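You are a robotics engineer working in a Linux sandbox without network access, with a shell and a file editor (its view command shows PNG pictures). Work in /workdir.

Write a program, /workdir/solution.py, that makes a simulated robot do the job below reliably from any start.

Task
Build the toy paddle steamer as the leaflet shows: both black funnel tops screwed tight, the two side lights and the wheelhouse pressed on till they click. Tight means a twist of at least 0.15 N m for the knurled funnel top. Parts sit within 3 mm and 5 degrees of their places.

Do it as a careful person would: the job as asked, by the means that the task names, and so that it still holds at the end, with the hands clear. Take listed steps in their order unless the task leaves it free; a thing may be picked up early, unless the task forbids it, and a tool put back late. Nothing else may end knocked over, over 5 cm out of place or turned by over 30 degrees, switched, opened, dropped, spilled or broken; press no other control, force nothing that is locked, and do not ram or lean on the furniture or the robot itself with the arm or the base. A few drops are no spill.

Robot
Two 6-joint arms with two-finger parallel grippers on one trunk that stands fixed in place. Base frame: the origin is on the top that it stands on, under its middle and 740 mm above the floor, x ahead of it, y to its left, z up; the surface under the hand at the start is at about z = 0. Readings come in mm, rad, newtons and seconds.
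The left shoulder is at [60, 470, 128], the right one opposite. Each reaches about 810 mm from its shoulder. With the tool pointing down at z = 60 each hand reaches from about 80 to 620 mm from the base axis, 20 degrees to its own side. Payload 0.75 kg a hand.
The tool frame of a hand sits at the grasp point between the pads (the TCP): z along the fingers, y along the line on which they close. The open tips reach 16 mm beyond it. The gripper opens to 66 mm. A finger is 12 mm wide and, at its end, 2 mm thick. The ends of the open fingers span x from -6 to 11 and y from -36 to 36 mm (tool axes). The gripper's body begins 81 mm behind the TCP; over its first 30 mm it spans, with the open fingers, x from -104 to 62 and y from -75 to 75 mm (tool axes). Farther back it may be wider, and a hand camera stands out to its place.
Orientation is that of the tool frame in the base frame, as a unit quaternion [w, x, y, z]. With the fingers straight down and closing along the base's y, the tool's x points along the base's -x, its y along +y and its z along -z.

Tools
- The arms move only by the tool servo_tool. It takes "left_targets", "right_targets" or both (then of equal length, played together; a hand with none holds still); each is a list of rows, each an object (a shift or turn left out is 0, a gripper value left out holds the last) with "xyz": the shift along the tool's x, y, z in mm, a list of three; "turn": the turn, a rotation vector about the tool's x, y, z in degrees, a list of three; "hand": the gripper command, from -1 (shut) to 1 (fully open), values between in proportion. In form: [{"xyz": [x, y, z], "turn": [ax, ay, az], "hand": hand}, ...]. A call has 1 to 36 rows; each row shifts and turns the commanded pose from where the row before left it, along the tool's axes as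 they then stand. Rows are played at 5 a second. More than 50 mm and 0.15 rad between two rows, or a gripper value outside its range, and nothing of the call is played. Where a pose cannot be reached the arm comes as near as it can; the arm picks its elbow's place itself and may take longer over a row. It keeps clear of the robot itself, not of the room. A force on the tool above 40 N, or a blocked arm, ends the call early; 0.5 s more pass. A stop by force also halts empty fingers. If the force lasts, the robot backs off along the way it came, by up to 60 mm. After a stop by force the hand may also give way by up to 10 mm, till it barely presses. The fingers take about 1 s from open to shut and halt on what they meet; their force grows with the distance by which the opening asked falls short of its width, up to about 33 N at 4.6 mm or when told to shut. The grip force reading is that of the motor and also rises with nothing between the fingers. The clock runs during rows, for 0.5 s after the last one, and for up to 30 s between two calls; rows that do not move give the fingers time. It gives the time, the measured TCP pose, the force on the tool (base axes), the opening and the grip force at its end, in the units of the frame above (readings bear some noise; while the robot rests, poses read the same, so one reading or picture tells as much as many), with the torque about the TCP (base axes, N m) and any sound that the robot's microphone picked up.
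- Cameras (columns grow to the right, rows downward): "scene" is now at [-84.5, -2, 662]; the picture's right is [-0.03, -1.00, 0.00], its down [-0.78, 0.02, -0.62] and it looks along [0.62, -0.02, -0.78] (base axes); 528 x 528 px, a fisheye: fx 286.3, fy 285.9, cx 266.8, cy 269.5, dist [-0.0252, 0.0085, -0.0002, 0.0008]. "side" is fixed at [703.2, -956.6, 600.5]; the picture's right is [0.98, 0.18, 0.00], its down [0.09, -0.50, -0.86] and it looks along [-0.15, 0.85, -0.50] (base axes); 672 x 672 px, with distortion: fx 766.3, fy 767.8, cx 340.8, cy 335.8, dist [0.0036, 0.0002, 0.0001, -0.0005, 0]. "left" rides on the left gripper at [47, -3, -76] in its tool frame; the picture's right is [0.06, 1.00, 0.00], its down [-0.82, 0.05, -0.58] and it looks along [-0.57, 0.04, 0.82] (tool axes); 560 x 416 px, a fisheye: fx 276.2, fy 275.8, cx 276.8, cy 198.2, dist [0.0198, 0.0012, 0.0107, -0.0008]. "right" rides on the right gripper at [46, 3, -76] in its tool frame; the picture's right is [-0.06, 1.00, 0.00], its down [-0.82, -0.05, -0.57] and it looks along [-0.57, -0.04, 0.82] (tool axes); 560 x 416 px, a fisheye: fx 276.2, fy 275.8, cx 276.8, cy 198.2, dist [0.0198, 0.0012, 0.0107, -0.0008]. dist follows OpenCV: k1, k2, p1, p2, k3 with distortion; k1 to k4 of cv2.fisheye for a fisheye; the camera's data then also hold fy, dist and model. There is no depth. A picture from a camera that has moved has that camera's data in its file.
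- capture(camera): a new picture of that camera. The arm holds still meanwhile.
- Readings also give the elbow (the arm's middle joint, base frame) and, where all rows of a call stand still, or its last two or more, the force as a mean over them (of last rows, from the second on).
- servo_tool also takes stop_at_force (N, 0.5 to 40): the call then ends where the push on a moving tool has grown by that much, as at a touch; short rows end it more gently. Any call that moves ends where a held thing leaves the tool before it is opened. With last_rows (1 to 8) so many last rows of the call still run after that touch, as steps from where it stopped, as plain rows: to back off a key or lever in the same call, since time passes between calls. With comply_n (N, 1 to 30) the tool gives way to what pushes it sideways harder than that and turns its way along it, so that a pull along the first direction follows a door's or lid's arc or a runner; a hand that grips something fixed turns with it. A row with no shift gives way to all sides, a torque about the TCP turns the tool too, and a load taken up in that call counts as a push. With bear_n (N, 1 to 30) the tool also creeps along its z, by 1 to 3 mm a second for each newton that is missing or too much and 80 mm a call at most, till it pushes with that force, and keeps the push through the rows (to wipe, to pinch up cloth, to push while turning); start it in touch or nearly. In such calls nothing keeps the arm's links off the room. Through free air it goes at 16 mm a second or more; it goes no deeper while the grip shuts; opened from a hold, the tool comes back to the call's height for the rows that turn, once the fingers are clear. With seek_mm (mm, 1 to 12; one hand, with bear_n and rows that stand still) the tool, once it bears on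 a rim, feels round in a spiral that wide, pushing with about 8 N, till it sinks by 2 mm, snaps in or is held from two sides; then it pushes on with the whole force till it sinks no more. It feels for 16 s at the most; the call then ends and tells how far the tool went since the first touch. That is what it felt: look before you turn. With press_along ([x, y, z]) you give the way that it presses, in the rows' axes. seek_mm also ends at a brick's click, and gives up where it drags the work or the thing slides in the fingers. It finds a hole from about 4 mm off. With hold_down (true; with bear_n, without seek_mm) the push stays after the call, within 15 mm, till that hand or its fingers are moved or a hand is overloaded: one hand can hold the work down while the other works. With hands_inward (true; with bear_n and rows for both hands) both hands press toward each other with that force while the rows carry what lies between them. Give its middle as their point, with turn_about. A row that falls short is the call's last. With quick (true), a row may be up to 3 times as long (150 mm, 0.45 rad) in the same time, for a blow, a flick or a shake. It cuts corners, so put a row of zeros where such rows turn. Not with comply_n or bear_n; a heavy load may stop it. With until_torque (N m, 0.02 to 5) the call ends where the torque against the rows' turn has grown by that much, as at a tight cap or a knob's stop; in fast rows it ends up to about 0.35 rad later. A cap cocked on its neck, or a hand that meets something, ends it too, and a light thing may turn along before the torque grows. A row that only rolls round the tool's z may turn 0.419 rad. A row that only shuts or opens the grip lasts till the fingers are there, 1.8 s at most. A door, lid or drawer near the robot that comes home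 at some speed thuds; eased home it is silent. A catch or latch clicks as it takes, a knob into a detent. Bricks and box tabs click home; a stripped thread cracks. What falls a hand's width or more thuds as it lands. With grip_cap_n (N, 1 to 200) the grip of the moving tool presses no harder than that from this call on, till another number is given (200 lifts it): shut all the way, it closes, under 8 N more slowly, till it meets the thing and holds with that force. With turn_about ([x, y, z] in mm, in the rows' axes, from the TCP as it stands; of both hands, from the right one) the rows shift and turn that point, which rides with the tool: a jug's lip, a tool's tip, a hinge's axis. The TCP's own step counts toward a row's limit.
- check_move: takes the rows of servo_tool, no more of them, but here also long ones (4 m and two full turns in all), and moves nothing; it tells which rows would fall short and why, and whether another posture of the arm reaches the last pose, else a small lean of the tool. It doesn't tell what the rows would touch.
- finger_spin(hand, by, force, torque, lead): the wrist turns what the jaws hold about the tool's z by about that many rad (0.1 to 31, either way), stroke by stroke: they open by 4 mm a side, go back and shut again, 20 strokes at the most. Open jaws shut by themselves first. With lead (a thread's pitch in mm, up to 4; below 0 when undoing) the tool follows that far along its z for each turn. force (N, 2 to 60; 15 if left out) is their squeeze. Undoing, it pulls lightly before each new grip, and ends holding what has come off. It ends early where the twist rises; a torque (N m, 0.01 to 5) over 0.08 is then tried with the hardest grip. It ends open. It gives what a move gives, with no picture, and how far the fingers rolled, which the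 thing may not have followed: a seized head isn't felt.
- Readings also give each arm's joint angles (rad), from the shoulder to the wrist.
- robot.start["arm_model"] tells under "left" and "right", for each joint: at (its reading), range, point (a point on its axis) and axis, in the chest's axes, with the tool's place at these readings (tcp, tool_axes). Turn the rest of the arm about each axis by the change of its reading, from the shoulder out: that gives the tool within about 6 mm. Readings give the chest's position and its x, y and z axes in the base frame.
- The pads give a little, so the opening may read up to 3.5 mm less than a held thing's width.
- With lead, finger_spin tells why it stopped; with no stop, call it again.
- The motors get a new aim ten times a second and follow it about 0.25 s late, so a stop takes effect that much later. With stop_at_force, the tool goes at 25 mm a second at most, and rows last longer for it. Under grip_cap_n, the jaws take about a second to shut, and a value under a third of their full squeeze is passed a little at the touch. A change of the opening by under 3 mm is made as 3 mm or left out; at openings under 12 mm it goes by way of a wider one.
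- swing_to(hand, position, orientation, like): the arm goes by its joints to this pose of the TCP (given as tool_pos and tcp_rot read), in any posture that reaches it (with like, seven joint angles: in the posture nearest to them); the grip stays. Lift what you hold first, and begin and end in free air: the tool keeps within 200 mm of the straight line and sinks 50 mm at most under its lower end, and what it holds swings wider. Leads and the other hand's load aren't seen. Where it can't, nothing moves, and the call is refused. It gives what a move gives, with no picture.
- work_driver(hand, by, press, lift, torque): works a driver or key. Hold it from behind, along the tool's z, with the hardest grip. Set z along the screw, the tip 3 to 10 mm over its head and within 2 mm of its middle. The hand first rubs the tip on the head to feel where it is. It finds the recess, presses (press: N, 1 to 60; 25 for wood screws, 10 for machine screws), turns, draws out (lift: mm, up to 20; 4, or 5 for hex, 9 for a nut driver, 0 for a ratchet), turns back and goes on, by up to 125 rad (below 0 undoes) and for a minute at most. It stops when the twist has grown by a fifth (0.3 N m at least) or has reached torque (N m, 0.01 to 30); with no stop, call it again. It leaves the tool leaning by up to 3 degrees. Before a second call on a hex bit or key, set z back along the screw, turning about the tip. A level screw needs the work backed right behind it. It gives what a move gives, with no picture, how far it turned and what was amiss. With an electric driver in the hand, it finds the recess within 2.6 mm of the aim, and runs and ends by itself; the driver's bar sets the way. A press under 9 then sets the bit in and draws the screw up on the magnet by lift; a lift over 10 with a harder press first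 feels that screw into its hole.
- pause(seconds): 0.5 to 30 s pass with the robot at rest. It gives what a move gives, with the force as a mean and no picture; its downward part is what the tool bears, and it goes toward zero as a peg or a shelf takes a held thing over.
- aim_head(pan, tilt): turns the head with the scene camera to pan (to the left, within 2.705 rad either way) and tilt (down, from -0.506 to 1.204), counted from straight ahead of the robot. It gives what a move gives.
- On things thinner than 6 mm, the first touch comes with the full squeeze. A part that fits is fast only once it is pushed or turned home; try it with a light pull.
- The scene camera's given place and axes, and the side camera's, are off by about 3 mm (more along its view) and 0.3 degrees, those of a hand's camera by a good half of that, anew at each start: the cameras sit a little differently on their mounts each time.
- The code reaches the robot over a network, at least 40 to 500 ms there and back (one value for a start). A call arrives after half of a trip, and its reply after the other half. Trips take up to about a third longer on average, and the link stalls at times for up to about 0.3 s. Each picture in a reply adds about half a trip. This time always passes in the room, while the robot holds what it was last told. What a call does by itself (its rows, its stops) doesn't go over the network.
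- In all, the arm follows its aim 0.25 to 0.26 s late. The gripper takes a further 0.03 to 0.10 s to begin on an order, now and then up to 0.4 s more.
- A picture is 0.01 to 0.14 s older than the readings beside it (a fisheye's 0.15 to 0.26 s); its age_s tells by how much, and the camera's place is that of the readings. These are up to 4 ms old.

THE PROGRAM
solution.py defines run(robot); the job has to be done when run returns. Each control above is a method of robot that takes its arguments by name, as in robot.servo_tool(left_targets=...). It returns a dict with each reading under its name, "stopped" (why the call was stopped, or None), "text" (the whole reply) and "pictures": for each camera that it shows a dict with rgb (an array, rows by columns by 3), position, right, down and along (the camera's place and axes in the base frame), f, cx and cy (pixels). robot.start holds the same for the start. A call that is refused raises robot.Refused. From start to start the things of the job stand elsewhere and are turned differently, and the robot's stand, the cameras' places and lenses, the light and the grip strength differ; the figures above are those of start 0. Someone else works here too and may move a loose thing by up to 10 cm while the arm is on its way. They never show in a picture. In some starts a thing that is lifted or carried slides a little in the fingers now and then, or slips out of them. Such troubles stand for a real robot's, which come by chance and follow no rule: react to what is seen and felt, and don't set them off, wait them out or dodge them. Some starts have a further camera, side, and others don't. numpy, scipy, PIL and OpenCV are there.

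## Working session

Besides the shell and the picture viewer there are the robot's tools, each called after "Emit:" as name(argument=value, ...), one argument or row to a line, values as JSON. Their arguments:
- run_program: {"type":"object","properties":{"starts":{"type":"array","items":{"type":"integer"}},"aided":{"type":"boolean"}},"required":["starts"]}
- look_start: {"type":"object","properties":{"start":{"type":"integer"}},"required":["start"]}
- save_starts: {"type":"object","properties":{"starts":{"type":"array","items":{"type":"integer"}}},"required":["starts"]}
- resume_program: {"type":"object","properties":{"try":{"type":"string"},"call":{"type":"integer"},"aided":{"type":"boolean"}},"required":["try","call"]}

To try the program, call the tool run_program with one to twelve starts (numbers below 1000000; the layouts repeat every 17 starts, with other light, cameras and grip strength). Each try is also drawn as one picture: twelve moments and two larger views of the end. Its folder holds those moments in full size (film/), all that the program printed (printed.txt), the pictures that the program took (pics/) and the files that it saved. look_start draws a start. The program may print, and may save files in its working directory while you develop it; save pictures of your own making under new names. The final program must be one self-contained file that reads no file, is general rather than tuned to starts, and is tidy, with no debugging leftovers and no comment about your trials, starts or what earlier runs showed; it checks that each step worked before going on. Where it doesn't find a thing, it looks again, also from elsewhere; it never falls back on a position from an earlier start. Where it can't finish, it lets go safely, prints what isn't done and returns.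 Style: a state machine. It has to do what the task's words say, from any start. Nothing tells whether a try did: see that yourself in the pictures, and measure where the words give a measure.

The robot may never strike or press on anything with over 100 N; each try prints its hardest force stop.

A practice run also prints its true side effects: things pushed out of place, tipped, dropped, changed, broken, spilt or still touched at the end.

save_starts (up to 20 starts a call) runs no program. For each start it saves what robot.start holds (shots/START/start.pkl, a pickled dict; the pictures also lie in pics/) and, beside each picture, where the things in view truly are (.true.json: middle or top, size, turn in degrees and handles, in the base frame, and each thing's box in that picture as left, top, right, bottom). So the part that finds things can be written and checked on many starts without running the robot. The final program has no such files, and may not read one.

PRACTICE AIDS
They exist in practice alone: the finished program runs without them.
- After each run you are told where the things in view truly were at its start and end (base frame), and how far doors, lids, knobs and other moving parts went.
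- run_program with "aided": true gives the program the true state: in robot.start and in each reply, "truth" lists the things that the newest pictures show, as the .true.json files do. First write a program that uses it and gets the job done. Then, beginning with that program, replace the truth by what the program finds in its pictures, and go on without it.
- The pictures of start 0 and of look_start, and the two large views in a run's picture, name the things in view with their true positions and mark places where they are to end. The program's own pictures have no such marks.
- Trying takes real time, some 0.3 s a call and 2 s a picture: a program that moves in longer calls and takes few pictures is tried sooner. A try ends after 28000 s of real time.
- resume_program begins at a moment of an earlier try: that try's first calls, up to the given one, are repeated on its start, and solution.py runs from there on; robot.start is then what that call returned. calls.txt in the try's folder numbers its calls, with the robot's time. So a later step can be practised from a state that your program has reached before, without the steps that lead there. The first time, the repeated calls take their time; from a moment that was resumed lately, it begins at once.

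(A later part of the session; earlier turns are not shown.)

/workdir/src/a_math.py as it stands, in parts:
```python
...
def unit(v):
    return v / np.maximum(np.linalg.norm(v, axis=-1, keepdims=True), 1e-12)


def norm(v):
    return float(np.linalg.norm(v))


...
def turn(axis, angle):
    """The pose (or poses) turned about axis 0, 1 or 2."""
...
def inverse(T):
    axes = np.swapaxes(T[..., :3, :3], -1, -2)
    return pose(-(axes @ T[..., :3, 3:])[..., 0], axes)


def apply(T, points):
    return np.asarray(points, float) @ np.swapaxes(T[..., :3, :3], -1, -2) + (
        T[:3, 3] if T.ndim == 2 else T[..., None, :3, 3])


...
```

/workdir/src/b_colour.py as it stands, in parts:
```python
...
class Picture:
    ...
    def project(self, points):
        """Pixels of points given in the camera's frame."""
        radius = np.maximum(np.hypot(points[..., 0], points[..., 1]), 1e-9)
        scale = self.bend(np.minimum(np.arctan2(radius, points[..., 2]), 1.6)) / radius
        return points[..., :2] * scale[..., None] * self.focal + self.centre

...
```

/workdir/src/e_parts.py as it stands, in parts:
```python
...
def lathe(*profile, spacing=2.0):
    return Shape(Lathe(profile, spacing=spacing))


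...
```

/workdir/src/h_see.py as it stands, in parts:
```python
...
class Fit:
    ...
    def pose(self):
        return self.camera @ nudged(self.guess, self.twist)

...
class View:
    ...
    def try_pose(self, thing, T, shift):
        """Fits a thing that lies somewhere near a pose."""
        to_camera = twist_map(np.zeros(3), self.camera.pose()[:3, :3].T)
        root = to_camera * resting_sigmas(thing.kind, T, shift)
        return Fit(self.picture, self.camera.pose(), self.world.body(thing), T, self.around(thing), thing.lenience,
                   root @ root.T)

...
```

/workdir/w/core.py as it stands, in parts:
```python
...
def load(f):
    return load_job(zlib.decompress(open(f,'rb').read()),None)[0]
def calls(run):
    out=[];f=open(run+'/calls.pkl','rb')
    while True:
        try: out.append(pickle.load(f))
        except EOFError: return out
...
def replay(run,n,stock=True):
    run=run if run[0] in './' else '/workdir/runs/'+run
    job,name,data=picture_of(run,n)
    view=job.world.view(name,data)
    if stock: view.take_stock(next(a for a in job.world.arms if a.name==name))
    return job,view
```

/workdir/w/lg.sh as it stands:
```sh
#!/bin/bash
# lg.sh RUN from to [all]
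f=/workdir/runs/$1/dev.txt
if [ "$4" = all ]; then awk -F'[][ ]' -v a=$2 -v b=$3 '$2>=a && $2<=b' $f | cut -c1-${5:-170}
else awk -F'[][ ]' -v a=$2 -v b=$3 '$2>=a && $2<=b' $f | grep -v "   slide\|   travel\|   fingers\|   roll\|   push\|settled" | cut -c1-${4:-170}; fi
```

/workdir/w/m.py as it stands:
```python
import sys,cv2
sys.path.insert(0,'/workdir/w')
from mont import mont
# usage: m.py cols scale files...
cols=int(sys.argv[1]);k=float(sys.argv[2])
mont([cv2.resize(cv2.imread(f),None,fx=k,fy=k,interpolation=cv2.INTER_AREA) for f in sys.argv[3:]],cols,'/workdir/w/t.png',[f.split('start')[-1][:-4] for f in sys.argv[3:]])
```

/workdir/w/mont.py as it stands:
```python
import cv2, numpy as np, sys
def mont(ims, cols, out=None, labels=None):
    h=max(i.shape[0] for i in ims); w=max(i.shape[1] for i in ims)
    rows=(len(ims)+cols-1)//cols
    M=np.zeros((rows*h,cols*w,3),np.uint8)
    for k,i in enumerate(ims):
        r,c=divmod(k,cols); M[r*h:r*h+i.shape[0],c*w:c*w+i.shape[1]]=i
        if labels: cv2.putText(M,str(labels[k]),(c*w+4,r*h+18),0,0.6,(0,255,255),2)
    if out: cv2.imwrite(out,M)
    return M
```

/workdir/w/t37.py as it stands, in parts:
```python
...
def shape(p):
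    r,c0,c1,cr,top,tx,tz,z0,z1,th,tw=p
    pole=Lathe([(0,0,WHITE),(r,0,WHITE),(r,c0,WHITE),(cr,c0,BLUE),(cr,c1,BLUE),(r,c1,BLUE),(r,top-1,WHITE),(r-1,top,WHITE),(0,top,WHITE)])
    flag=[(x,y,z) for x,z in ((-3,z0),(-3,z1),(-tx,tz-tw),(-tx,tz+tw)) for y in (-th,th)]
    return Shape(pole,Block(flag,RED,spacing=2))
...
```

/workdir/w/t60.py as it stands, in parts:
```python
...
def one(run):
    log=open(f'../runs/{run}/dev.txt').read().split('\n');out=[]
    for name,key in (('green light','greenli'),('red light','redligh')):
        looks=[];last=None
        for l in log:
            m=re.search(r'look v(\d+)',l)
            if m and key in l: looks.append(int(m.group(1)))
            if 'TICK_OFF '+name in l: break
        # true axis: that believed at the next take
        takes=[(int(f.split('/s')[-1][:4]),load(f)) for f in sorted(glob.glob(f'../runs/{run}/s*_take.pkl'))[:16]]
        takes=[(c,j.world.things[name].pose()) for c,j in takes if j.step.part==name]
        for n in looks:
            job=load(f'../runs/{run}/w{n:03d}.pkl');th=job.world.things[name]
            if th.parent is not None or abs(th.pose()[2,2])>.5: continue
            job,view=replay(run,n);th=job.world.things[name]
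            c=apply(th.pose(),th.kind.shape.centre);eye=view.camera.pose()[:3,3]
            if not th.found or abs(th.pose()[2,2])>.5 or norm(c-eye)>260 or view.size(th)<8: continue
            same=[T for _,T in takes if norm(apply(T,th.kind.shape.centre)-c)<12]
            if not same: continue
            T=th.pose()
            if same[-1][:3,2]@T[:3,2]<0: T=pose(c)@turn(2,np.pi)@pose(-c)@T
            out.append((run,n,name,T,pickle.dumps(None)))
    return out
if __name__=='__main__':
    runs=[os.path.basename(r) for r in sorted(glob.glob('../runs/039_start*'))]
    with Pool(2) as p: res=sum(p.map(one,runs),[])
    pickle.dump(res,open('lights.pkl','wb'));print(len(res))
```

```bash
cd /workdir/w; cat > t61.py <<'EOF'
from core import *
import sys,re
from multiprocessing import Pool
def variant(paint,v):
    base={'A':[(0,0,HOLE),(3.5,0,HOLE),(7.9,0,paint)],'B':[(0,0,HOLE),(7.9,0,HOLE),(7.9,0.1,paint)]}[v]
    return lathe(*base,(7.9,15,paint),(5.8,21.7,paint),(0,22.8,paint),spacing=1.5)
def one(item):
    run,n,name,T,_=item
    job,view=replay(run,n);th=job.world.things[name];kind=th.kind
    c=apply(T,kind.shape.centre);eye=view.camera.pose()[:3,3]
    if run=='039_start84' and name=='green light' and n in(53,54): T=T if T[1,2]>0 else pose(c)@turn(2,np.pi)@pose(-c)@T
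    if run=='039_start84' and name=='green light' and n in(55,56,57): T=T if T[1,2]>0 else pose(c)@turn(2,np.pi)@pose(-c)@T
    F=pose(c)@turn(2,np.pi)@pose(-c)@T
    out=[];old=kind.shape
    for v in 'AB':
        kind.shape=variant(GREEN if name[0]=='g' else RED,v)
        for P in (T,F):
            f=view.try_pose(th,P,2.5);out+=[f.score,f.count]
    kind.shape=old
    p=view.picture.project(apply(inverse(view.camera.pose()),c[None]))[0].astype(int)
    raw=np.pad((np.clip(view.picture.rgb,0,1)[:,:,::-1]*255).astype(np.uint8),((50,50),(50,50),(0,0)))[p[1]+20:p[1]+80,p[0]+20:p[0]+80]
    return (run,n,name,T[:3,2]@unit(eye-c),norm(eye-c),out,raw)
if __name__=='__main__':
    items=pickle.load(open('lights.pkl','rb'))
    with Pool(2) as p: res=p.map(one,items)
    pickle.dump(res,open('lights2.pkl','wb'))
    for k,v in enumerate('AB'):
        d=np.array([r[5][4*k]-r[5][4*k+2] for r in res]);s=np.array([r[5][4*k] for r in res]);cs=np.array([r[3] for r in res])
        for lo,hi in ((-1,-.4),(-.4,0),(0,.4),(.4,1)):
            m=(cs>lo)&(cs<=hi);print(v,lo,hi,m.sum(),'score p10 %.2f p50 %.2f'%tuple(np.percentile(s[m],[10,50])),'margin p10 %.2f p50 %.2f'%tuple(np.percentile(d[m],[10,50])),'wrong flip',(d[m]<-.05).sum(),'not fixed',(d[m]<.05).sum())
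EOF
time OPENBLAS_NUM_THREADS=1 python t61.py; grep -n "class Lathe" -A48 ../src/c_shape.py
```

```text
A -1 -0.4 18 score p10 0.53 p50 0.73 margin p10 -0.07 p50 0.05 wrong flip 2 not fixed 8
A -0.4 0 56 score p10 0.47 p50 0.67 margin p10 -0.25 p50 0.11 wrong flip 12 not fixed 21
A 0 0.4 70 score p10 0.54 p50 0.72 margin p10 -0.09 p50 0.24 wrong flip 9 not fixed 9
A 0.4 1 65 score p10 0.63 p50 0.72 margin p10 0.15 p50 0.23 wrong flip 0 not fixed 5
B -1 -0.4 18 score p10 0.62 p50 0.75 margin p10 -0.05 p50 0.11 wrong flip 2 not fixed 5
B -0.4 0 56 score p10 0.46 p50 0.70 margin p10 -0.26 p50 0.15 wrong flip 12 not fixed 12
B 0 0.4 70 score p10 0.52 p50 0.70 margin p10 -0.11 p50 0.25 wrong flip 9 not fixed 9
B 0.4 1 65 score p10 0.63 p50 0.73 margin p10 0.17 p50 0.25 wrong flip 1 not fixed 4
70:class Lathe:
71-    """An upright solid of revolution; its profile lists (radius, z, paint) from below."""
72-
73-    def __init__(self, profile, x=0.0, y=0.0, spacing=2.0):
74-        self.axis = np.array([x, y, 0.0])
75-        table = np.array(profile, float)
76-        self.start, self.end = table[:-1, :2], table[1:, :2]
77-        self.paints = table[1:, 2].astype(int)
78-        self.run = unit(self.end - self.start)
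79-        self.length = np.linalg.norm(self.end - self.start, axis=1)
80-        self.normal = np.c_[self.run[:, 1], -self.run[:, 0]]
81-        self.low, self.high = table[:, 1].min(), table[:, 1].max()
82-        self.width = table[:, 0].max()
83-        self.centre = np.array([x, y, (self.low + self.high) / 2])
84-        self.radius = np.hypot(self.width, (self.high - self.low) / 2)
85-        rows = []
86-        for i in range(1, len(self.start)):
87-            points, tangents, out = circle(x, y, self.start[i, 1], self.start[i, 0], spacing)
88-            a, b = (out * n[0] + UP * n[1] for n in self.normal[i - 1:i + 1])
89-            sharp = self.normal[i - 1] @ self.normal[i] < 0.3
90-            rows.append(edge_rows(points, tangents, a, b, sharp or self.paints[i - 1] != self.paints[i]))
91-        self.rows = np.vstack(rows)
92-        walls = [(i, s) for i in np.flatnonzero(self.normal[:, 0] > 0.2) for s in spread(self.length[i], spacing)]
93-        self.wall = np.array([i for i, _ in walls])
94-        self.wall_points = np.array([self.start[i] + s * (self.end[i] - self.start[i]) for i, s in walls])
95-
96-    def edges(self, eye):
97-        local = eye - self.axis
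98-        (r, z), (a, b) = self.wall_points.T, self.normal[self.wall].T
99-        cosine = (a * r - b * (local[2] - z)) / (a * max(norm(local[:2]), 1e-6))
100-        found, seen = [self.rows[:, :6]], [facing_edges(self.rows, eye)]
101-        for side in (-1, 1):
102-            angle = heading(local) + side * np.arccos(np.clip(cosine, -1, 1))
103-            out = np.c_[np.cos(angle), np.sin(angle), np.zeros(len(r))]
104-            run = self.run[self.wall]
105-            found.append(np.hstack([self.axis + out * r[:, None] + np.outer(z, UP),
106-                                    out * run[:, :1] + UP * run[:, 1:]]))
107-            seen.append(np.abs(cosine) < 0.95)
108-        return np.vstack(found), np.concatenate(seen)
109-
110-    def distance(self, points):
111-        out = np.hypot(points[:, 0] - self.axis[0], points[:, 1] - self.axis[1]) - self.width
112-        over = np.maximum(points[:, 2] - self.high, self.low - points[:, 2])
113-        return np.where((out > 0) & (over > 0), np.hypot(out, over), np.maximum(out, over))
114-
115-    def meet(self, eye, rays):
116-        o = eye - self.axis
117-        a, b = self.normal.T
118-        level = (self.normal * self.start).sum(1) - b * o[2]
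real	0m40.528s
user	1m15.412s
sys	0m0.775s
```

```bash
cd /workdir/w; cat > t62.py <<'EOF'
from core import *
res=pickle.load(open('lights2.pkl','rb'));items=pickle.load(open('lights.pkl','rb'))
ims=[]
for r,it in zip(res,items):
    o=r[5]
    if min(o[0]-o[2],o[4]-o[6])<0.05:
        im=cv2.resize(r[6],None,fx=3,fy=3,interpolation=cv2.INTER_CUBIC)
        for k,t in enumerate(['%s v%d c%.1f'%(r[0][9:],r[1],r[3]),'A %.2f/%.2f'%(o[0],o[2]),'B %.2f/%.2f'%(o[4],o[6])]): cv2.putText(im,t,(2,12+[0,148,162][k]),0,.42,(0,255,255),1,cv2.LINE_AA)
        ims.append(im)
ims+=[0*ims[0]]*(-len(ims)%9)
cv2.imwrite('t.png',np.vstack([np.hstack(ims[k:k+9]) for k in range(0,len(ims),9)]))
EOF
python t62.py
```

```text
(no output)
```

View /workdir/w/t.png

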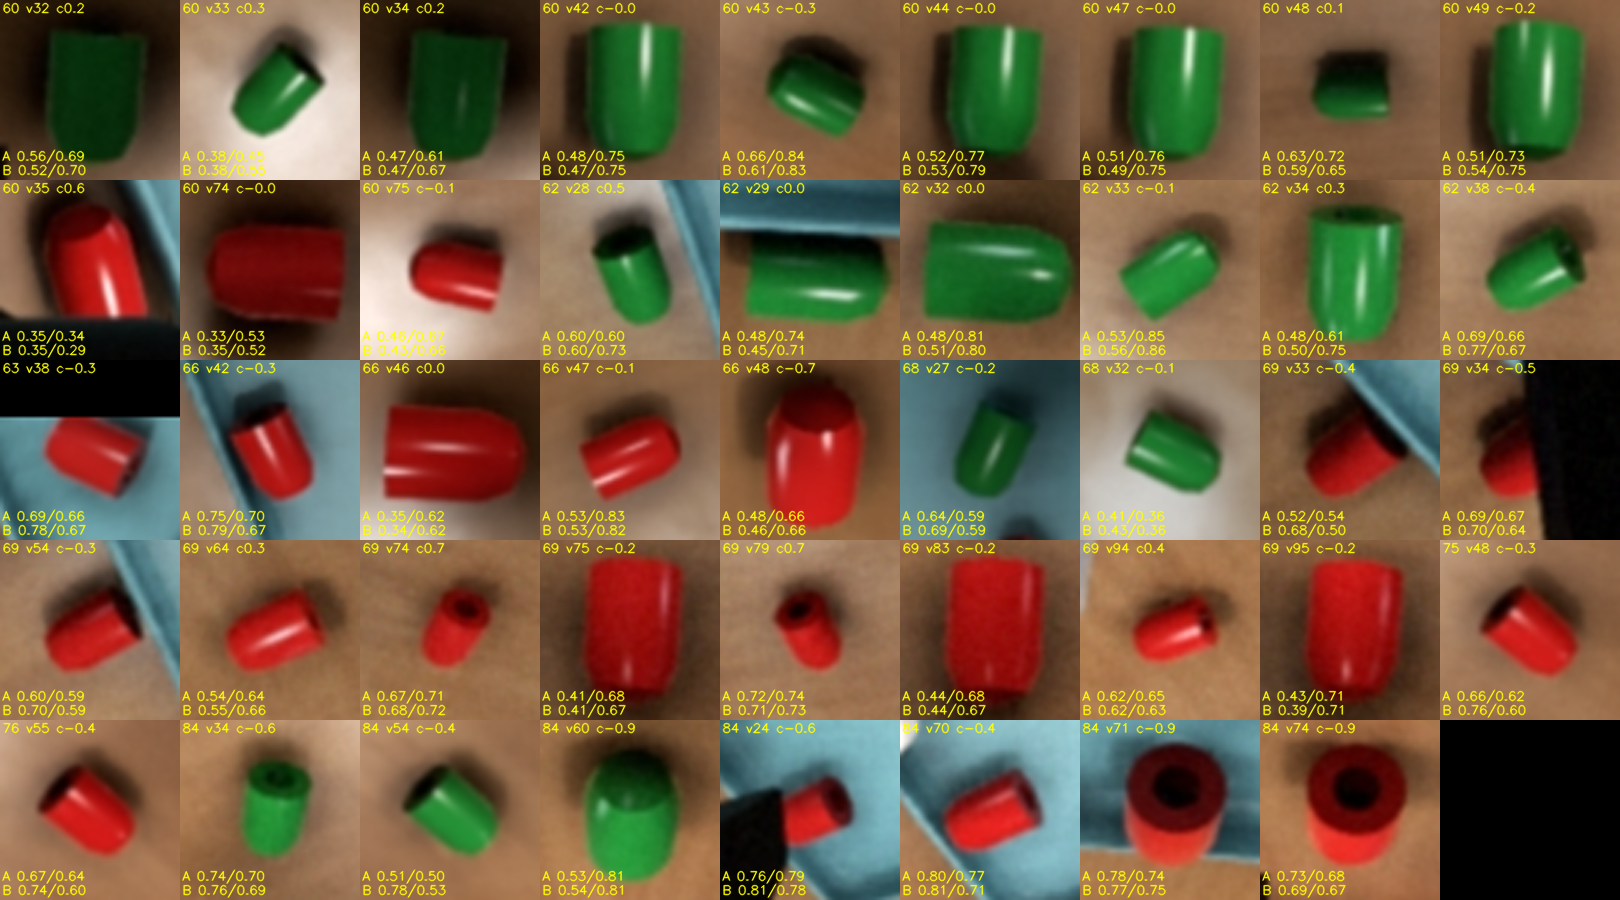

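```bash
cd /workdir/w; ./lg.sh 039_start76 528 556 all 170; ./lg.sh 039_start76 0 2000 150 | grep "  plan\|SETBACK\|TICK\|TOW\|RAKE" | sed 's/array//g' | cut -c1-135 | awk '{print}' | sed -n 1,100p
```

```text
[528 844]   look v100 left hull:0.73 deck:0.55 roof:0.80 cabin:0.54 paddlew:0.71 redligh:0.58 bigtray:0.80
[528 844] CHOOSE aft funnel try 0.0 h -79.4 [446.   11.7  29.5]
[528 844]   course 16.0 (13, [array([446.,  12.,  30.]), array([470., 144.,  18.])]) cost 22.3 now 43.1 1.6s
[528 844]   course 60.0 (47, [array([446.,  12.,  30.]), array([362., 360., -90.])]) cost 17.7 now 43.1 1.5s
[528 844]   towing hull left cost 4.0 lean 20 griptilt 20 w 9.1 at [422.  -2. 106.] stop None (47, [array([446.,  12.,  30.]), array([362., 360., -90.])])
[528 844] TOW aft funnel try 1.0 h -79.4 [446.   11.7  29.5]
[529 853]     travel l 11 at [406.   2. 158.] q [-95  59  97   8 128 -49] off [-1.7 -4.4 10.2] bias [  3   4 -15  -3   7   2]
[531 854]   look v101 left hull:0.66 deck:0.48 roof:0.67 cabin:0.42! paddlew:0.78 redligh:0.66 bigtray:0.83 smalltr:0.48
[532 856]     slide l by [  8.1   0.3 -34.4] off [ 1.8 -0.1  2.6] ang 9 F [ 1.3 -2.7  4.5]
[533 858]     settled 1.5 in 1 off [-0.   0.7  0.7] ang 5
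[534 859]     slide l by [  5.4  -3.8 -17.6] off [-0.  -0.8  2.9] ang 6 F [-8.1 10.3 -1.5]
[535 860]     slide l by [ 0.   0.8 -2.9] off [-0.1 -0.1 -0.8] ang 1 F [ 0.7 -2.1  2.2]
[535 860]     settled 0.9 in 1 off [-0.1 -0.1 -0.8] ang 1
[536 861]     fingers 0.0 -> 8.4
[537 865]     slide l by [-0. -0. 60.] off [ -1.7   2.  -11.6] ang 26 F [-12.6  16.9 -11.4]
[538 866]     slide l by [ 2.  -2.1 11.7] off [-1.3  0.8 -2.2] ang 15 F [ -2.1   5.  -11.1]
[538 866]     settled 2 in 1 off [-1.3  0.8 -2.2] ang 15
[541 888]     travel l 102 at [368. 389. 160.] q [-11   8 173 -26 164 250] off [ 5.4  1.7 -2.5] bias [  1  -5 -14   0   5   4]
[542 889]     slide l by [ -5.5  -1.8 -27.4] off [ 4.4 -0.2  4.2] ang 25 F [0.4 0.7 1.7]
[543 890]     slide l by [-4.4  0.2 -4.2] off [2.  0.4 2. ] ang 16 F [-0.6  0.6  1.1]
[543 890]     settled 2 in 2 off [2.  0.4 2. ] ang 16
[545 893]     fix_aim
[546 894]     slide l by [ -0.   -0.  -14.8] off [ 1.3 -0.7 13.9] ang 15 F [-0.4  2.8 23.1] touch
[546 894] SETBACK the hand has landed on something
[546 894] RECOVER aft funnel try 0.0 h -79.5 [365.2 359.  -90.5]
[547 895]     push 0 moved [-0.2  0.   0.3] F [-4.4  0.5 -5.2]
[548 896]     fingers 19.1 -> 19.4
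[549 898]     slide l by [12.4  8.  42.5] off [-0.5  1.1  1.2] ang 11 F [-3.3 -0.7 -4.3]
[549 898] CHOOSE aft funnel try 0.0 h -79.5 [365.2 359.  -90.5]
[549 898] INSPECT aft funnel try 1.0 h -79.5 [365.2 359.  -90.5]
[550 903]     travel l 19 at [446. 317. 170.] q [-34  21 149  -7 147  -1] off [-0.1  0.7  7.3] bias [-2  2  0 -2 -1 -4]
[552 904]   look v102 left hull:0.43 deck:0.08! roof:0.35! mast:0.73 wheelho:0.78 foretop:0.95 aftfunn:0.81 afttop:0.88 captain:0.84 liferin:0.96 redligh:0.68 smalltr:0.6
[552 904]   seated False [ 69.3  68.3 -79.5] 0.7
[552 904]   plan aft funnel left cost 0.7 lean 1 griptilt 0 w 23.6 at [448. 318.  41.] stop None 0.5s
[552 904] TAKE aft funnel try 1.0 h -79.5 [371.4 346.5 -80.3]
[553 908]     travel l 7 at [450. 316.  89.] q [-35  29 165  -6 123 -78] off [ 2.1 -1.5  2.6] bias [-2  2  2 -1 -1 -3]
[555 909]   look v103 left hull:0.40 roof:0.50 deck:0.00! paddlew:0.75 aftfunn:0.76 foretop:0.94 wheelho:0.77 captain:0.85 redligh:0.08! sailor:0.84 liferin:0.88 smalltr:
[556 911]     slide l by [ -1.3   1.8 -29.6] off [ 0.3 -1.2 -0.3] ang 3 F [ 0.9 -1.1  3.8]
[556 911]     settled 1.5 in 0 off [ 0.3 -1.2 -0.3] ang 3
[44 88] TOW boiler try 1.0 h -16.0 [498.3  48.7  29.6]
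[64 134]   plan boiler right cost 2.4 lean 20 griptilt 20 w 28.0 at [ 547. -211.   46.] stop None 0.8s
[98 179] TICK_OFF boiler try 1.0 h 0.7 [401.5  35.3 101.7]
[101 189]   plan paddle wheel right cost 1.7 lean 19 griptilt 70 w 46.0 at [ 648. -228.   31.] stop None 0.4s
[131 224] TICK_OFF paddle wheel try 1.0 h -0.6 [401.3  35.  101.8]
[135 234]   plan green light left cost 11.7 lean 10 griptilt 80 w 16.0 at [564. 357.  24.] stop (([530.,   0.,   0.]), ([0., 0., 1.])) 
[160 282]   plan green light left cost 3.0 lean 30 griptilt 30 w 16.0 at [528.   5.  23.] stop None 0.3s
[197 326] TICK_OFF green light try 2.0 h -0.0 [401.4  32.2 101.3]
[197 326] TOW red light try 1.0 h -21.9 [401.4  32.2 101.3]
[218 360]   plan red light left cost 15.0 lean 15 griptilt 90 w 22.8 at [670. 324.  25.] stop (([490., 520.,   8.]), ([ 0.7, -0.7,  0. 
[242 402]   plan red light left cost 8.2 lean 39 griptilt 50 w 16.0 at [504. 514.  20.] stop (([470., 520.,   0.]), ([0., 0., 1.])) 8.1
[262 444] TOW red light try 3.0 h -25.3 [364.  -18.4  83.5]
[282 481]   plan red light left cost 7.7 lean 30 griptilt 60 w 16.0 at [493.  13.  20.] stop (([350., 280.,   0.]), ([0., 0., 1.])) 6.6
[310 525]   plan red light left cost 11.1 lean 40 griptilt 50 w 16.0 at [500.  11.  20.] stop (([350., 280.,   0.]), ([0., 0., 1.])) 6.
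[331 559] TOW red light try 5.0 h -33.2 [365.2 -66.6  77.7]
[351 601]   plan red light left cost 3.3 lean 10 griptilt 10 w 16.0 at [351. 280.  23.] stop None 0.3s
[385 640] TICK_OFF red light try 5.0 h 0.1 [364.6  -5.8  83.8]
[389 649]   plan deck right cost 2.7 lean 16 griptilt 10 w 58.4 at [ 356. -294.   28.] stop None 0.6s
[426 695] TICK_OFF deck try 1.0 h -0.7 [364.3  -6.2  83.6]
[429 703]   plan cabin right cost 1.4 lean 20 griptilt 20 w 46.4 at [ 630. -371.   39.] stop None 0.1s
[472 758] TICK_OFF cabin try 1.0 h -0.2 [364.9  -7.2  83.6]
[475 765]   plan roof right cost 1.2 lean 10 griptilt 10 w 56.0 at [ 536. -349.   30.] stop None 0.4s
[509 808] TICK_OFF roof try 1.0 h 0.0 [365.3  -7.7  83.8]
[509 808] TOW aft funnel try 1.0 h -79.6 [365.3  -7.7  83.8]
[528 844] TOW aft funnel try 1.0 h -79.4 [446.   11.7  29.5]
[546 894] SETBACK the hand has landed on something
[552 904]   plan aft funnel left cost 0.7 lean 1 griptilt 0 w 23.6 at [448. 318.  41.] stop None 0.5s
[683 1098] SETBACK the part does not go in
[834 1299]   plan aft funnel left cost 0.6 lean 1 griptilt 0 w 23.6 at [322. 407. 120.] stop None 0.4s
[872 1341] TICK_OFF aft funnel try 3.0 h 0.3 [318.  378.2 -62.5]
[875 1346]   plan fore funnel left cost 6.9 lean 21 griptilt 70 w 23.6 at [425. 169.  22.] stop None 7.7s
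[904 1390] TICK_OFF fore funnel try 1.0 h 0.8 [316.9 379.2 -62.2]
[907 1398]   plan aft top left cost 1.1 lean 3 griptilt 0 w 28.5 at [548. 265.  24.] stop None 0.2s
[1041 1551] TICK_OFF aft top try 1.0 h 0.1 [312.2 370.2 -60.4]
[1044 1557]   plan fore top left cost 1.0 lean 2 griptilt 0 w 28.5 at [513. 331.  23.] stop None 0.3s
[1165 1700] TICK_OFF fore top try 1.0 h 0.0 [308.8 372.3 -61.4]
[1168 1704]   plan wheelhouse left cost 0.6 lean 2 griptilt 0 w 32.8 at [524. 406.  29.] stop None 0.3s
[1210 1752] TICK_OFF wheelhouse try 1.0 h 0.0 [308.4 371.3 -61.7]
[1213 1757]   plan sailor left cost 1.4 lean 10 griptilt 10 w 18.5 at [584. 408.  31.] stop None 0.7s
[1299 1875] TICK_OFF sailor try 1.0 h 0.9 [309.7 371.1 -62.4]
[1302 1880]   plan captain left cost 1.7 lean 20 griptilt 20 w 18.5 at [602. 326.  28.] stop None 0.7s
[1347 1942] TICK_OFF captain try 2.0 h 0.1 [310.  371.7 -62.6]
[1350 1946]   plan life ring left cost 1.7 lean 10 griptilt 10 w 34.0 at [625. 380.  22.] stop None 0.8s
[1383 2002] SETBACK the part has swung round since the move was planned
[1453 2108] SETBACK the part has swung round since the move was planned
[1469 2130]   plan life ring left cost 2.4 lean 0 griptilt 0 w 34.0 at [392. 136.  18.] stop None 0.9s
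[1502 2169] TICK_OFF life ring try 4.0 h -0.2 [299.3 378.4 -66.7]
[1505 2173]   plan mast left cost 0.8 lean 0 griptilt 0 w 18.0 at [464. 411.  68.] stop None 0.6s
[1599 2302] TICK_OFF mast try 1.0 h -0.1 [299.  378.4 -66.5]
```

```bash
cd /workdir/w; python t55.py ../runs/039_start76/s0528_tow.pkl; cp t.png t2.png; python m.py 2 0.7 ../runs/039_start76/v102.jpg ../runs/039_start76/v103.jpg ../runs/039_start76/film/07*.png ../runs/039_start76/v104.jpg; ls ../runs/039_start76/film; cat ../runs/039_start76/printed.txt
```

```text
00_0s.png
01_60s.png
02_121s.png
03_221s.png
04_345s.png
05_550s.png
06_795s.png
07_985s.png
08_1214s.png
09_1573s.png
10_1934s.png
11_2306s.png
setback 546 tow aft funnel the hand has landed on something
setback 683 insert aft funnel the part does not go in
setback 1383 insert life ring the part has swung round since the move was planned
setback 1453 insert life ring the part has swung round since the move was planned
t 2306 calls 1600 pics 272 real 5987 left 0
```

View /workdir/w/t2.png

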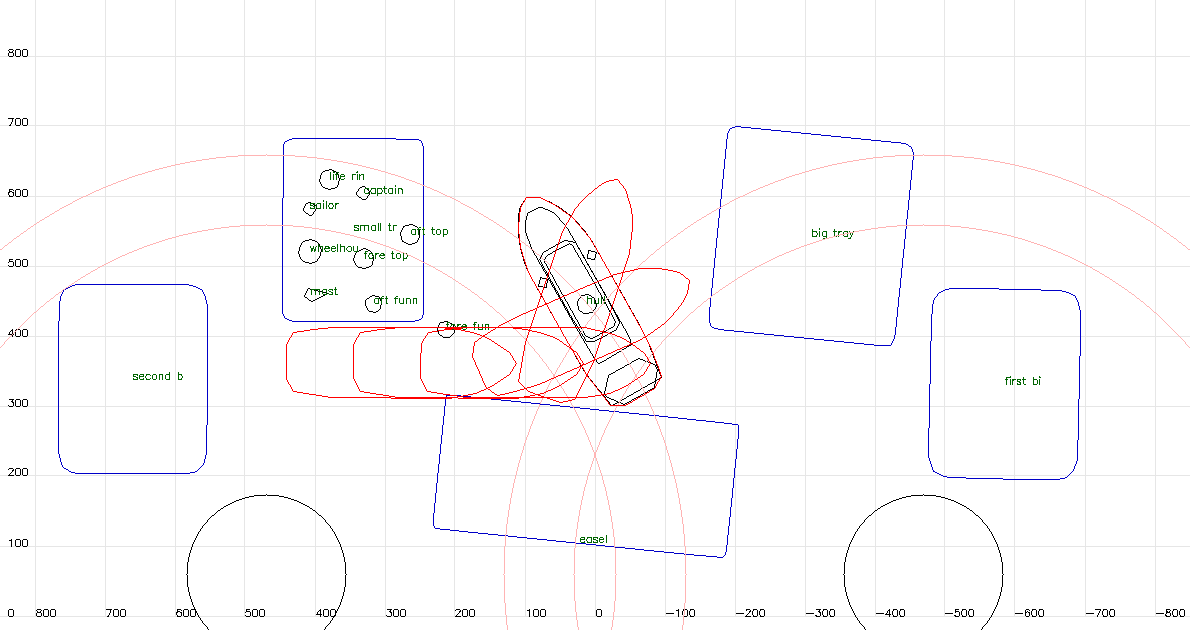

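View /workdir/w/t.png

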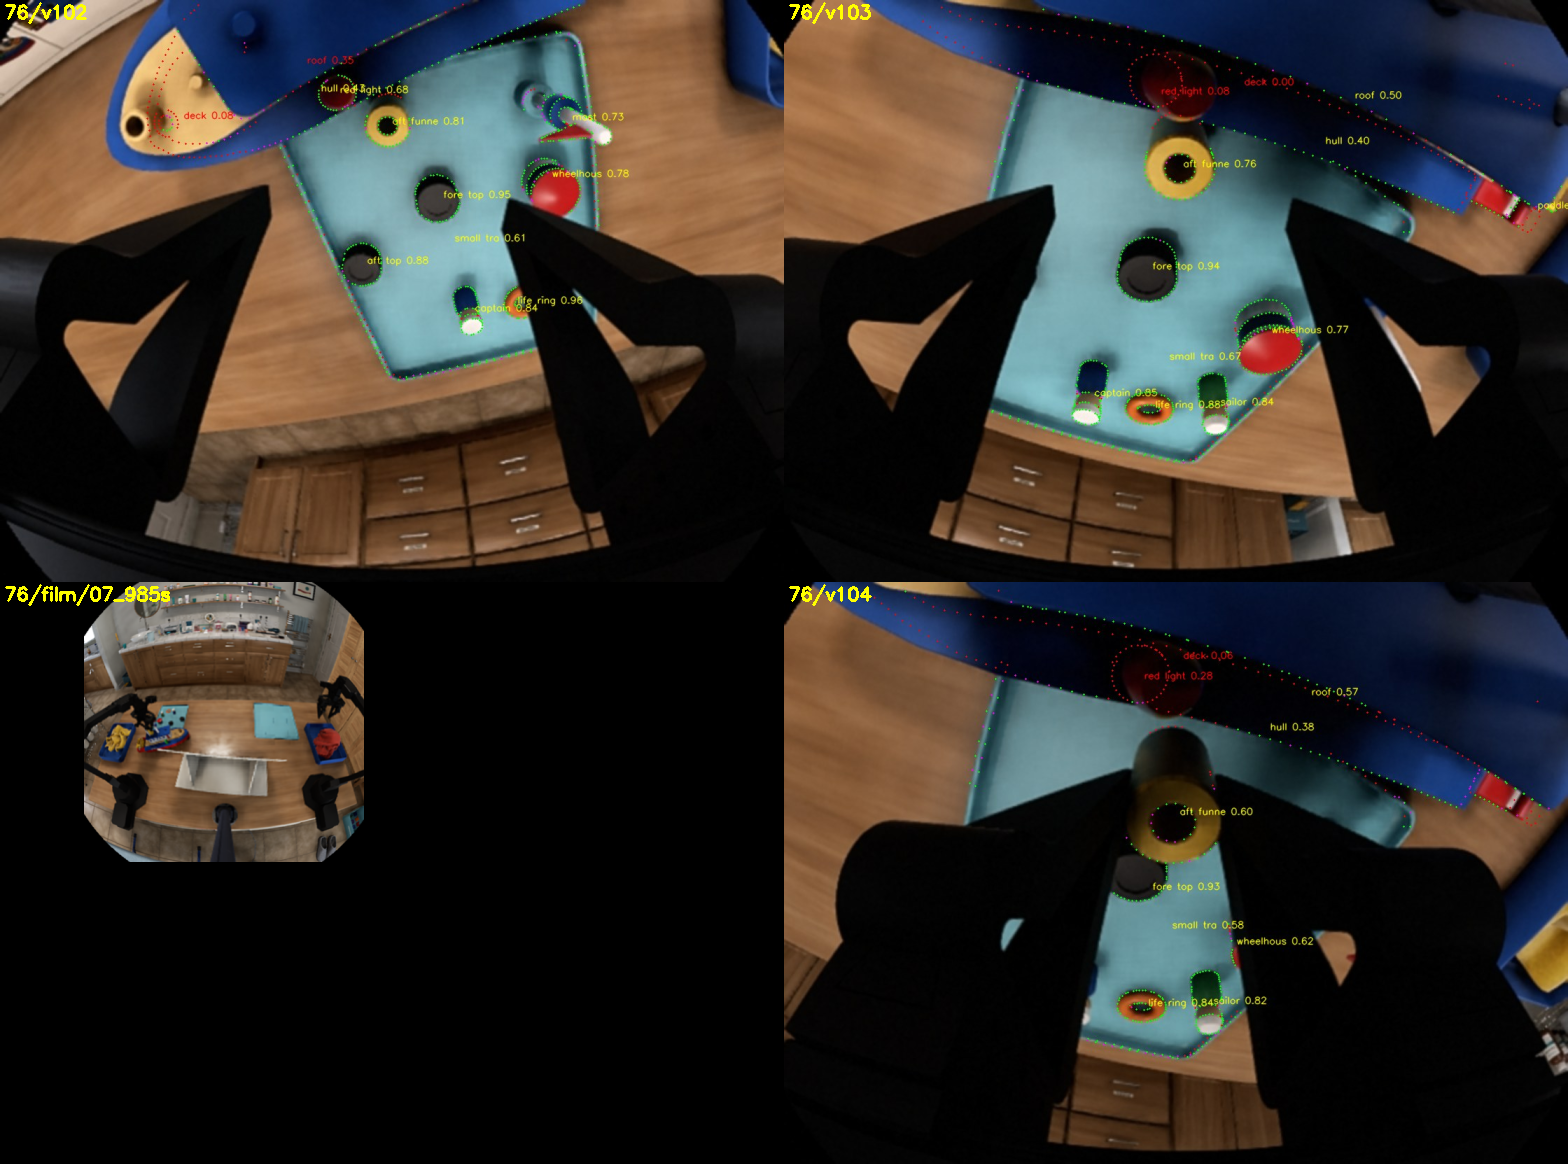

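```bash
cd /workdir/w; sed -n 110,191p ../src/e_parts.py; cat ../src/i_world.py; python - <<'EOF'
from core import *
for n,name,k,r in calls('../runs/039_start76'):
    if 537<=n<=547: print(n,name,r['left_tool_pos'],r['left_ft_force'],r['left_torque'],r['left_width'],r.get('heard'))
EOF
ls ../start0/pics
```

```text
    flag = [(x, y, z) for x, z in ((-3, 77), (-3, 96), (-25, 85.5), (-25, 86.5)) for y in (-0.7, 0.7)]
    return Shape(pole, Block(flag, RED, spacing=1.2))


HULL = Kind(hull_shape(), {BLUE: (30, 32, 20000)},
            [(x, z, 9.1, z / 80 + 3 * (x < 0)) for x in (-ROD_X, ROD_X) for z in (52, 97, 132.5)], 8, SPINS)
BOILER = Kind(lathe((0, 0, GREY), (13.8, 0, GREY), (13.8, 35.5, GREY), (10.8, 41, GREY), (6.1, 41, GREY),
                    (0, 41, ORANGE)), {ORANGE: (0, 41, 115), GREY: (0, 21, 950)}, [(0, 31, 28, 0)], rests=[UPRIGHT, LYING])
WHEEL = Kind(Shape(rod(23.2, -24.7, 24.7, YELLOW, spacing=3), rod(4.1, 24.7, 41, WHITE), rod(4.1, -41, -24.7, WHITE)),
             {YELLOW: (0, 0, 2200)}, [(0, 0, 46, 0)], depth=3, rests=[LYING], rough=0.3)
WHEEL.same = np.concatenate([SPINS, INVERTED @ SPINS])
DECK = Kind(deck_shape(), {TAN: (35, 7, 11000)}, flat_pinches(range(-60, 106, 15), 35, 3.5, 58.4), 15, HALF_TURNS)
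CABIN = Kind(Shape(prism(rounded(-46.2, 88.1, 23.2, 6), 0, 34, WHITE, BOILER_HOLE, *ROD_HOLES)),
             {WHITE: (23, 25, 6500)}, flat_pinches(range(-30, 76, 15), 25, 22, 46.4), 13, HALF_TURNS)
ROOF = Kind(Shape(prism(rounded(-52, 94.1, 28, 7.7), 0, 7.2, BLUE, *ROD_HOLES), rod(3.8, 7.2, 17.3, BLUE, 72)),
            {BLUE: (21, 6, 7500)}, flat_pinches(range(-30, 76, 15), 21, 3.0, 56), 15, HALF_TURNS)
FUNNEL = Kind(lathe((0, 0, HOLE), (5, 0, HOLE), (11.8, 0, YELLOW), (11.8, 39, YELLOW), (10.8, 40, YELLOW),
                    (5, 40, YELLOW), (0, 40, HOLE)),
              {YELLOW: (0, 20, 800)}, [(0, 24, 23.6, 0)], rests=[UPRIGHT, LYING])
TOP = Kind(lathe(*[(r, z, GLOSSY_BLACK) for r, z in ((0, 0), (14.25, 0), (14.25, 14.5), (13.2, 15.5), (0, 15.5))]),
           {BLACK: (0, 8, 720), GLOSSY_BLACK: (0, 8, 720)}, [(0, 8, 28.5, 0)], depth=11, rests=[UPRIGHT, LYING],
           across=0, hover=30)
HOUSE = Kind(lathe((0, 0, PALE), (16.4, 0, PALE), (16.4, 11.7, PALE), (16.4, 21.6, BLACK), (16.4, 24.2, PALE),
                   (17.4, 24.2, RED), (17.4, 25.4, RED), (8.3, 29, RED), (0, 29.8, RED)),
             {RED: (0, 27, 780)}, [(0, 12, 32.8, 0)], rests=[UPRIGHT, LYING])
RING = Kind(lathe(*[(12.7 + 4.5 * np.sin(a), 4.5 - 4.5 * np.cos(a), ORANGE) for a in np.linspace(0, 2 * np.pi, 17)]),
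            {ORANGE: (0, 4.5, 650)}, [(0, 3.5, 34, 0)], depth=15)
MAST = Kind(mast_shape(), {BLUE: (0, 52, 250)}, [(0, 51, 18, 0), (0, 70, 8, 1.5)], spins=SPINS)
SMALL_TRAY = Kind(tray_shape(130.3, 100.2, rod(9, 4, 24, TEAL, -92, 60)), {TEAL: (0, 5, 42000)}, rough=3)
BIG_TRAY = Kind(tray_shape(145, 133.2), {TEAL: (0, 5, 50000)}, rough=3)
EASEL = Kind(Shape(box((0, 188), (-210, 210), (0, 2), PALE, spacing=8),
                   Block([(x + t, y, z) for x, z in ((188, 0), (44, 260)) for t in (0, 3) for y in (-210, 210)],
                         PALE, spacing=8)), {PALE: (70, 2, 55000)}, rough=3)
BIN = Kind(Shape(Block([(x, y, 0) for x, y in rounded(-119, 119, 77, 20)]
                       + [(x, y, 60) for x, y in rounded(-135, 135, 106, 25)], BLUE, spacing=8),
                 box((-115, 115), (-85, 85), (55, 72), UNSEEN, spacing=30)), {BLUE: (0, 35, 35000)}, rough=5)
TRAYS, PLATES = (SMALL_TRAY, BIG_TRAY), (DECK, ROOF)
FURNITURE = TRAYS + (EASEL, BIN)

THINGS = {
    "hull": HULL, "big tray": BIG_TRAY, "small tray": SMALL_TRAY, "easel": EASEL, "first bin": BIN, "second bin": BIN,
    "boiler": BOILER, "paddle wheel": WHEEL, "deck": DECK, "cabin": CABIN, "roof": ROOF,
    "green light": light_kind(GREEN), "red light": light_kind(RED), "aft funnel": FUNNEL, "fore funnel": FUNNEL,
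    "aft top": TOP, "fore top": TOP, "wheelhouse": HOUSE, "sailor": figure_kind(GREEN, 6.6),
    "captain": figure_kind(BLUE, 8.3), "life ring": RING, "mast": MAST,
}


class Step:
    """One step of the leaflet: a part's seat on another, and how far it slides down to get there.

    Drop is how much of that way it may go on its own where the fingers cannot follow.
    """

    def __init__(self, part, base, place, slide, fastening=None, drop=0, axes=UPRIGHT):
        self.part, self.base, self.seat = part, base, pose(place) @ axes
        self.slide, self.fastening, self.drop = slide, fastening, drop
        self.care = 6 if fastening else 1


PRESSED, SCREWED = "pressed", "screwed"
HULL_STEPS = [
    Step("boiler", "hull", (0, 0, 20.4), 12.6, drop=8),
    Step("paddle wheel", "hull", (-128.2, 0, 29), 30, axes=turn(0, np.pi / 2)),
    Step("green light", "hull", (57, -40, 33), 9, PRESSED),
    Step("red light", "hull", (57, 40, 33), 9, PRESSED),
    Step("deck", "hull", (0, 0, 33.6), ROD_TOP - 33.6, drop=8),
    Step("cabin", "hull", (0, 0, 41.7), ROD_TOP - 41.7),
    Step("roof", "hull", (0, 0, 76.2), ROD_TOP - 76.2, drop=4),
]
TOPSIDE_STEPS = [
    Step("aft funnel", "hull", (-ROD_X, 0, 83.5), ROD_TOP - 83.5),
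    Step("fore funnel", "hull", (ROD_X, 0, 83.5), ROD_TOP - 83.5),
    Step("aft top", "hull", (-ROD_X, 0, 123.5), ROD_TOP - 123.5, SCREWED),
    Step("fore top", "hull", (ROD_X, 0, 123.5), ROD_TOP - 123.5, SCREWED),
    Step("wheelhouse", "roof", (72, 0, 7.2), 10.1, PRESSED),
    Step("sailor", "deck", (-69, 0, 8), 7.7),
    Step("captain", "deck", (108, 0, 8), 7.7),
    Step("life ring", "deck", (139.3, 0, 8), 19.4, drop=12),
    Step("mast", "deck", (139.3, 0, 8), 19.4),
]
STEPS = HULL_STEPS + TOPSIDE_STEPS


# ---------------------------------------------------------------------------
# The world as the robot knows it
# ---------------------------------------------------------------------------

class World:
    def __init__(self, start):
        self.belief = Belief()
        self.arms = [Arm(self.belief, name, start) for name in ("left", "right")]
        self.head = Frame(self.belief, sigma=sigmas(3.5, 0.006))
        self.things = {name: Thing(self.belief, name, kind) for name, kind in THINGS.items()}
        self.hull = self.things["hull"]
        self.gains = {}

    def other(self, arm):
        return self.arms[self.arms[0] is arm]

    def known(self, *left_out):
        return [thing for thing in self.things.values()
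                if thing.found and thing not in left_out and (self.hull.found or not thing.rides_on(self.hull))]

    def family(self, thing):
        """A thing and all that rides on it."""
        return [thing] + [other for other in self.things.values() if other.found and other.rides_on(thing)]

    def body(self, thing):
        return [(member.kind.shape, inverse(thing.pose()) @ member.pose()) for member in self.family(thing)]

    def placed(self, *left_out):
        return [thing.placed() for thing in self.known(*left_out)]

    def seat(self, step):
        """Where a step's part belongs, even if the part that carries it is not on the boat yet."""
        base = self.things[step.base]
        if base is self.hull or base.rides_on(self.hull):
            return base.pose() @ step.seat
        return self.seat(next(earlier for earlier in STEPS if earlier.part == step.base)) @ step.seat

    def seated(self, step):
        """Whether a step's part is where it belongs."""
        thing, seat = self.things[step.part], self.seat(step)
        twist = difference(thing.pose(), seat)
        axis = min(between(thing.pose()[:3, 2], (seat @ same)[:3, 2]) for same in thing.kind.same)
        return norm(twist[:3]) < 2.5 and (axis if thing.kind.round else norm(twist[3:])) < 0.07

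    def likely_place(self, thing):
        """Where a thing was last, or else the middle of the tray for things of its size."""
        if thing.pose()[:3, 3].any():
            return np.r_[apply(thing.pose(), thing.kind.shape.centre)[:2], 15]
        tray = self.things["big tray" if thing.kind.large or thing.kind in (BOILER, WHEEL) else "small tray"]
        return np.r_[tray.pose()[:2, 3], 15] if tray.found and thing is not self.hull else np.array([500.0, 0, 15])

    def arm_shapes(self):
        return [pair for arm in self.arms for pair in arm.placed()]

    def floor(self, place):
        """The height of the table, tray or boat on which something at this place would lie."""
        trays = [thing.placed() for thing in self.known() if thing.kind in TRAYS]
        boat = [thing.placed() for thing in self.known() if thing in self.family(self.hull)]
        rays = unit(np.array([(x, y, -1000.0) for x in (-7, 0, 7) for y in (-7, 0, 7)]))
        tray, boat = (1000 - np.minimum(Hits(below, np.r_[place[:2], 1000], rays).depth, 1000) for below in (trays, boat))
        return np.median(np.maximum(np.minimum(tray, TRAY_FLOOR), boat))

    def doubt_trays(self):
        """Allows for a shove that the trays may have had."""
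        for thing in self.known():
            if thing.kind in TRAYS:
                thing.loosen(sigmas((4, 4, 0), (0, 0, 0.02)))

    def tray_wall_under(self, thing):
        """The tray whose wall a round thing stands astride of, if any."""
        T = thing.pose()
        for tray in self.known() if thing.kind.round and T[2, 2] > 0.9 and T[2, 3] < 9 else ():
            beyond = np.abs(apply(inverse(tray.pose()), T[:3, 3])) - tray.kind.shape.high
            if tray.kind in TRAYS and -6.5 < beyond[:2].max() < 3.5:
                return tray
        return None

    def view(self, name, data):
        """Takes in a picture from the head's camera or a hand's."""
        picture = Picture(data)
        arm = next((arm for arm in self.arms if arm.name == name), None)
        if arm:
            arm.note_pose(picture.read_pose @ inverse(arm.mount))
            camera = arm.camera
        else:
            camera = self.head
            camera.put(None, picture.read_pose, sigmas(3.5, 0.006))
        gain, weight = self.gains.get(name, (np.ones(3), 0))
        placed = [thing.placed() for thing in self.known() if thing.kind not in TRAYS] + self.arm_shapes()
        new_gain, new_weight = picture.cast(camera.pose(), gain, placed)
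        self.gains[name] = gain + (new_gain - gain) * new_weight / (weight + new_weight), min(weight + new_weight, 8)
        picture.balance(self.gains[name][0])
        view = View(self, camera, picture)
        if arm and not arm.calibrated and arm.width > FULL_OPENING - 0.5:
            view.calibrate(arm)
        return view
537 servo_tool [420.3, 8.2, 152.5] [-12.6, 16.9, -11.4] [-0.32, 0.27, 0.11] 8.4 None
538 servo_tool [420.9, 7.1, 161.9] [-2.1, 5.0, -11.1] [-0.34, 0.24, 0.06] 8.4 None
539 servo_tool [403.7, 59.0, 167.2] [10.0, -9.1, -2.4] [0.34, 0.19, 0.1] 8.4 None
540 servo_tool [365.3, 209.8, 165.1] [12.8, -8.0, -3.8] [0.18, 0.17, 0.05] 8.4 None
541 servo_tool [367.8, 386.7, 166.2] [11.1, -2.0, -4.2] [0.11, 0.17, 0.08] 8.4 None
542 servo_tool [366.6, 384.7, 143.1] [0.4, 0.7, 1.7] [-0.22, 0.1, -0.04] 8.6 None
543 servo_tool [364.5, 385.2, 140.9] [-0.6, 0.6, 1.1] [-0.3, -0.24, -0.06] 8.6 None
544 servo_tool [364.3, 384.8, 121.7] [3.5, 2.8, 13.7] [-0.07, -0.2, 0.0] 9.6 None
545 swing_to [364.5, 384.5, 121.5] [-3.7, 0.8, -4.9] [-0.35, -0.36, 0.1] 9.6 None
546 servo_tool [365.6, 383.9, 120.6] [-0.4, 2.8, 23.1] [0.06, -0.13, 0.13] 9.6 None
547 servo_tool [365.4, 383.9, 120.9] [-4.4, 0.5, -5.2] [-0.34, -0.37, 0.08] 9.6 None
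000_left.json
000_left.png
000_right.json
000_right.png
000_scene.json
000_scene.png
000_side.json
000_side.png
```

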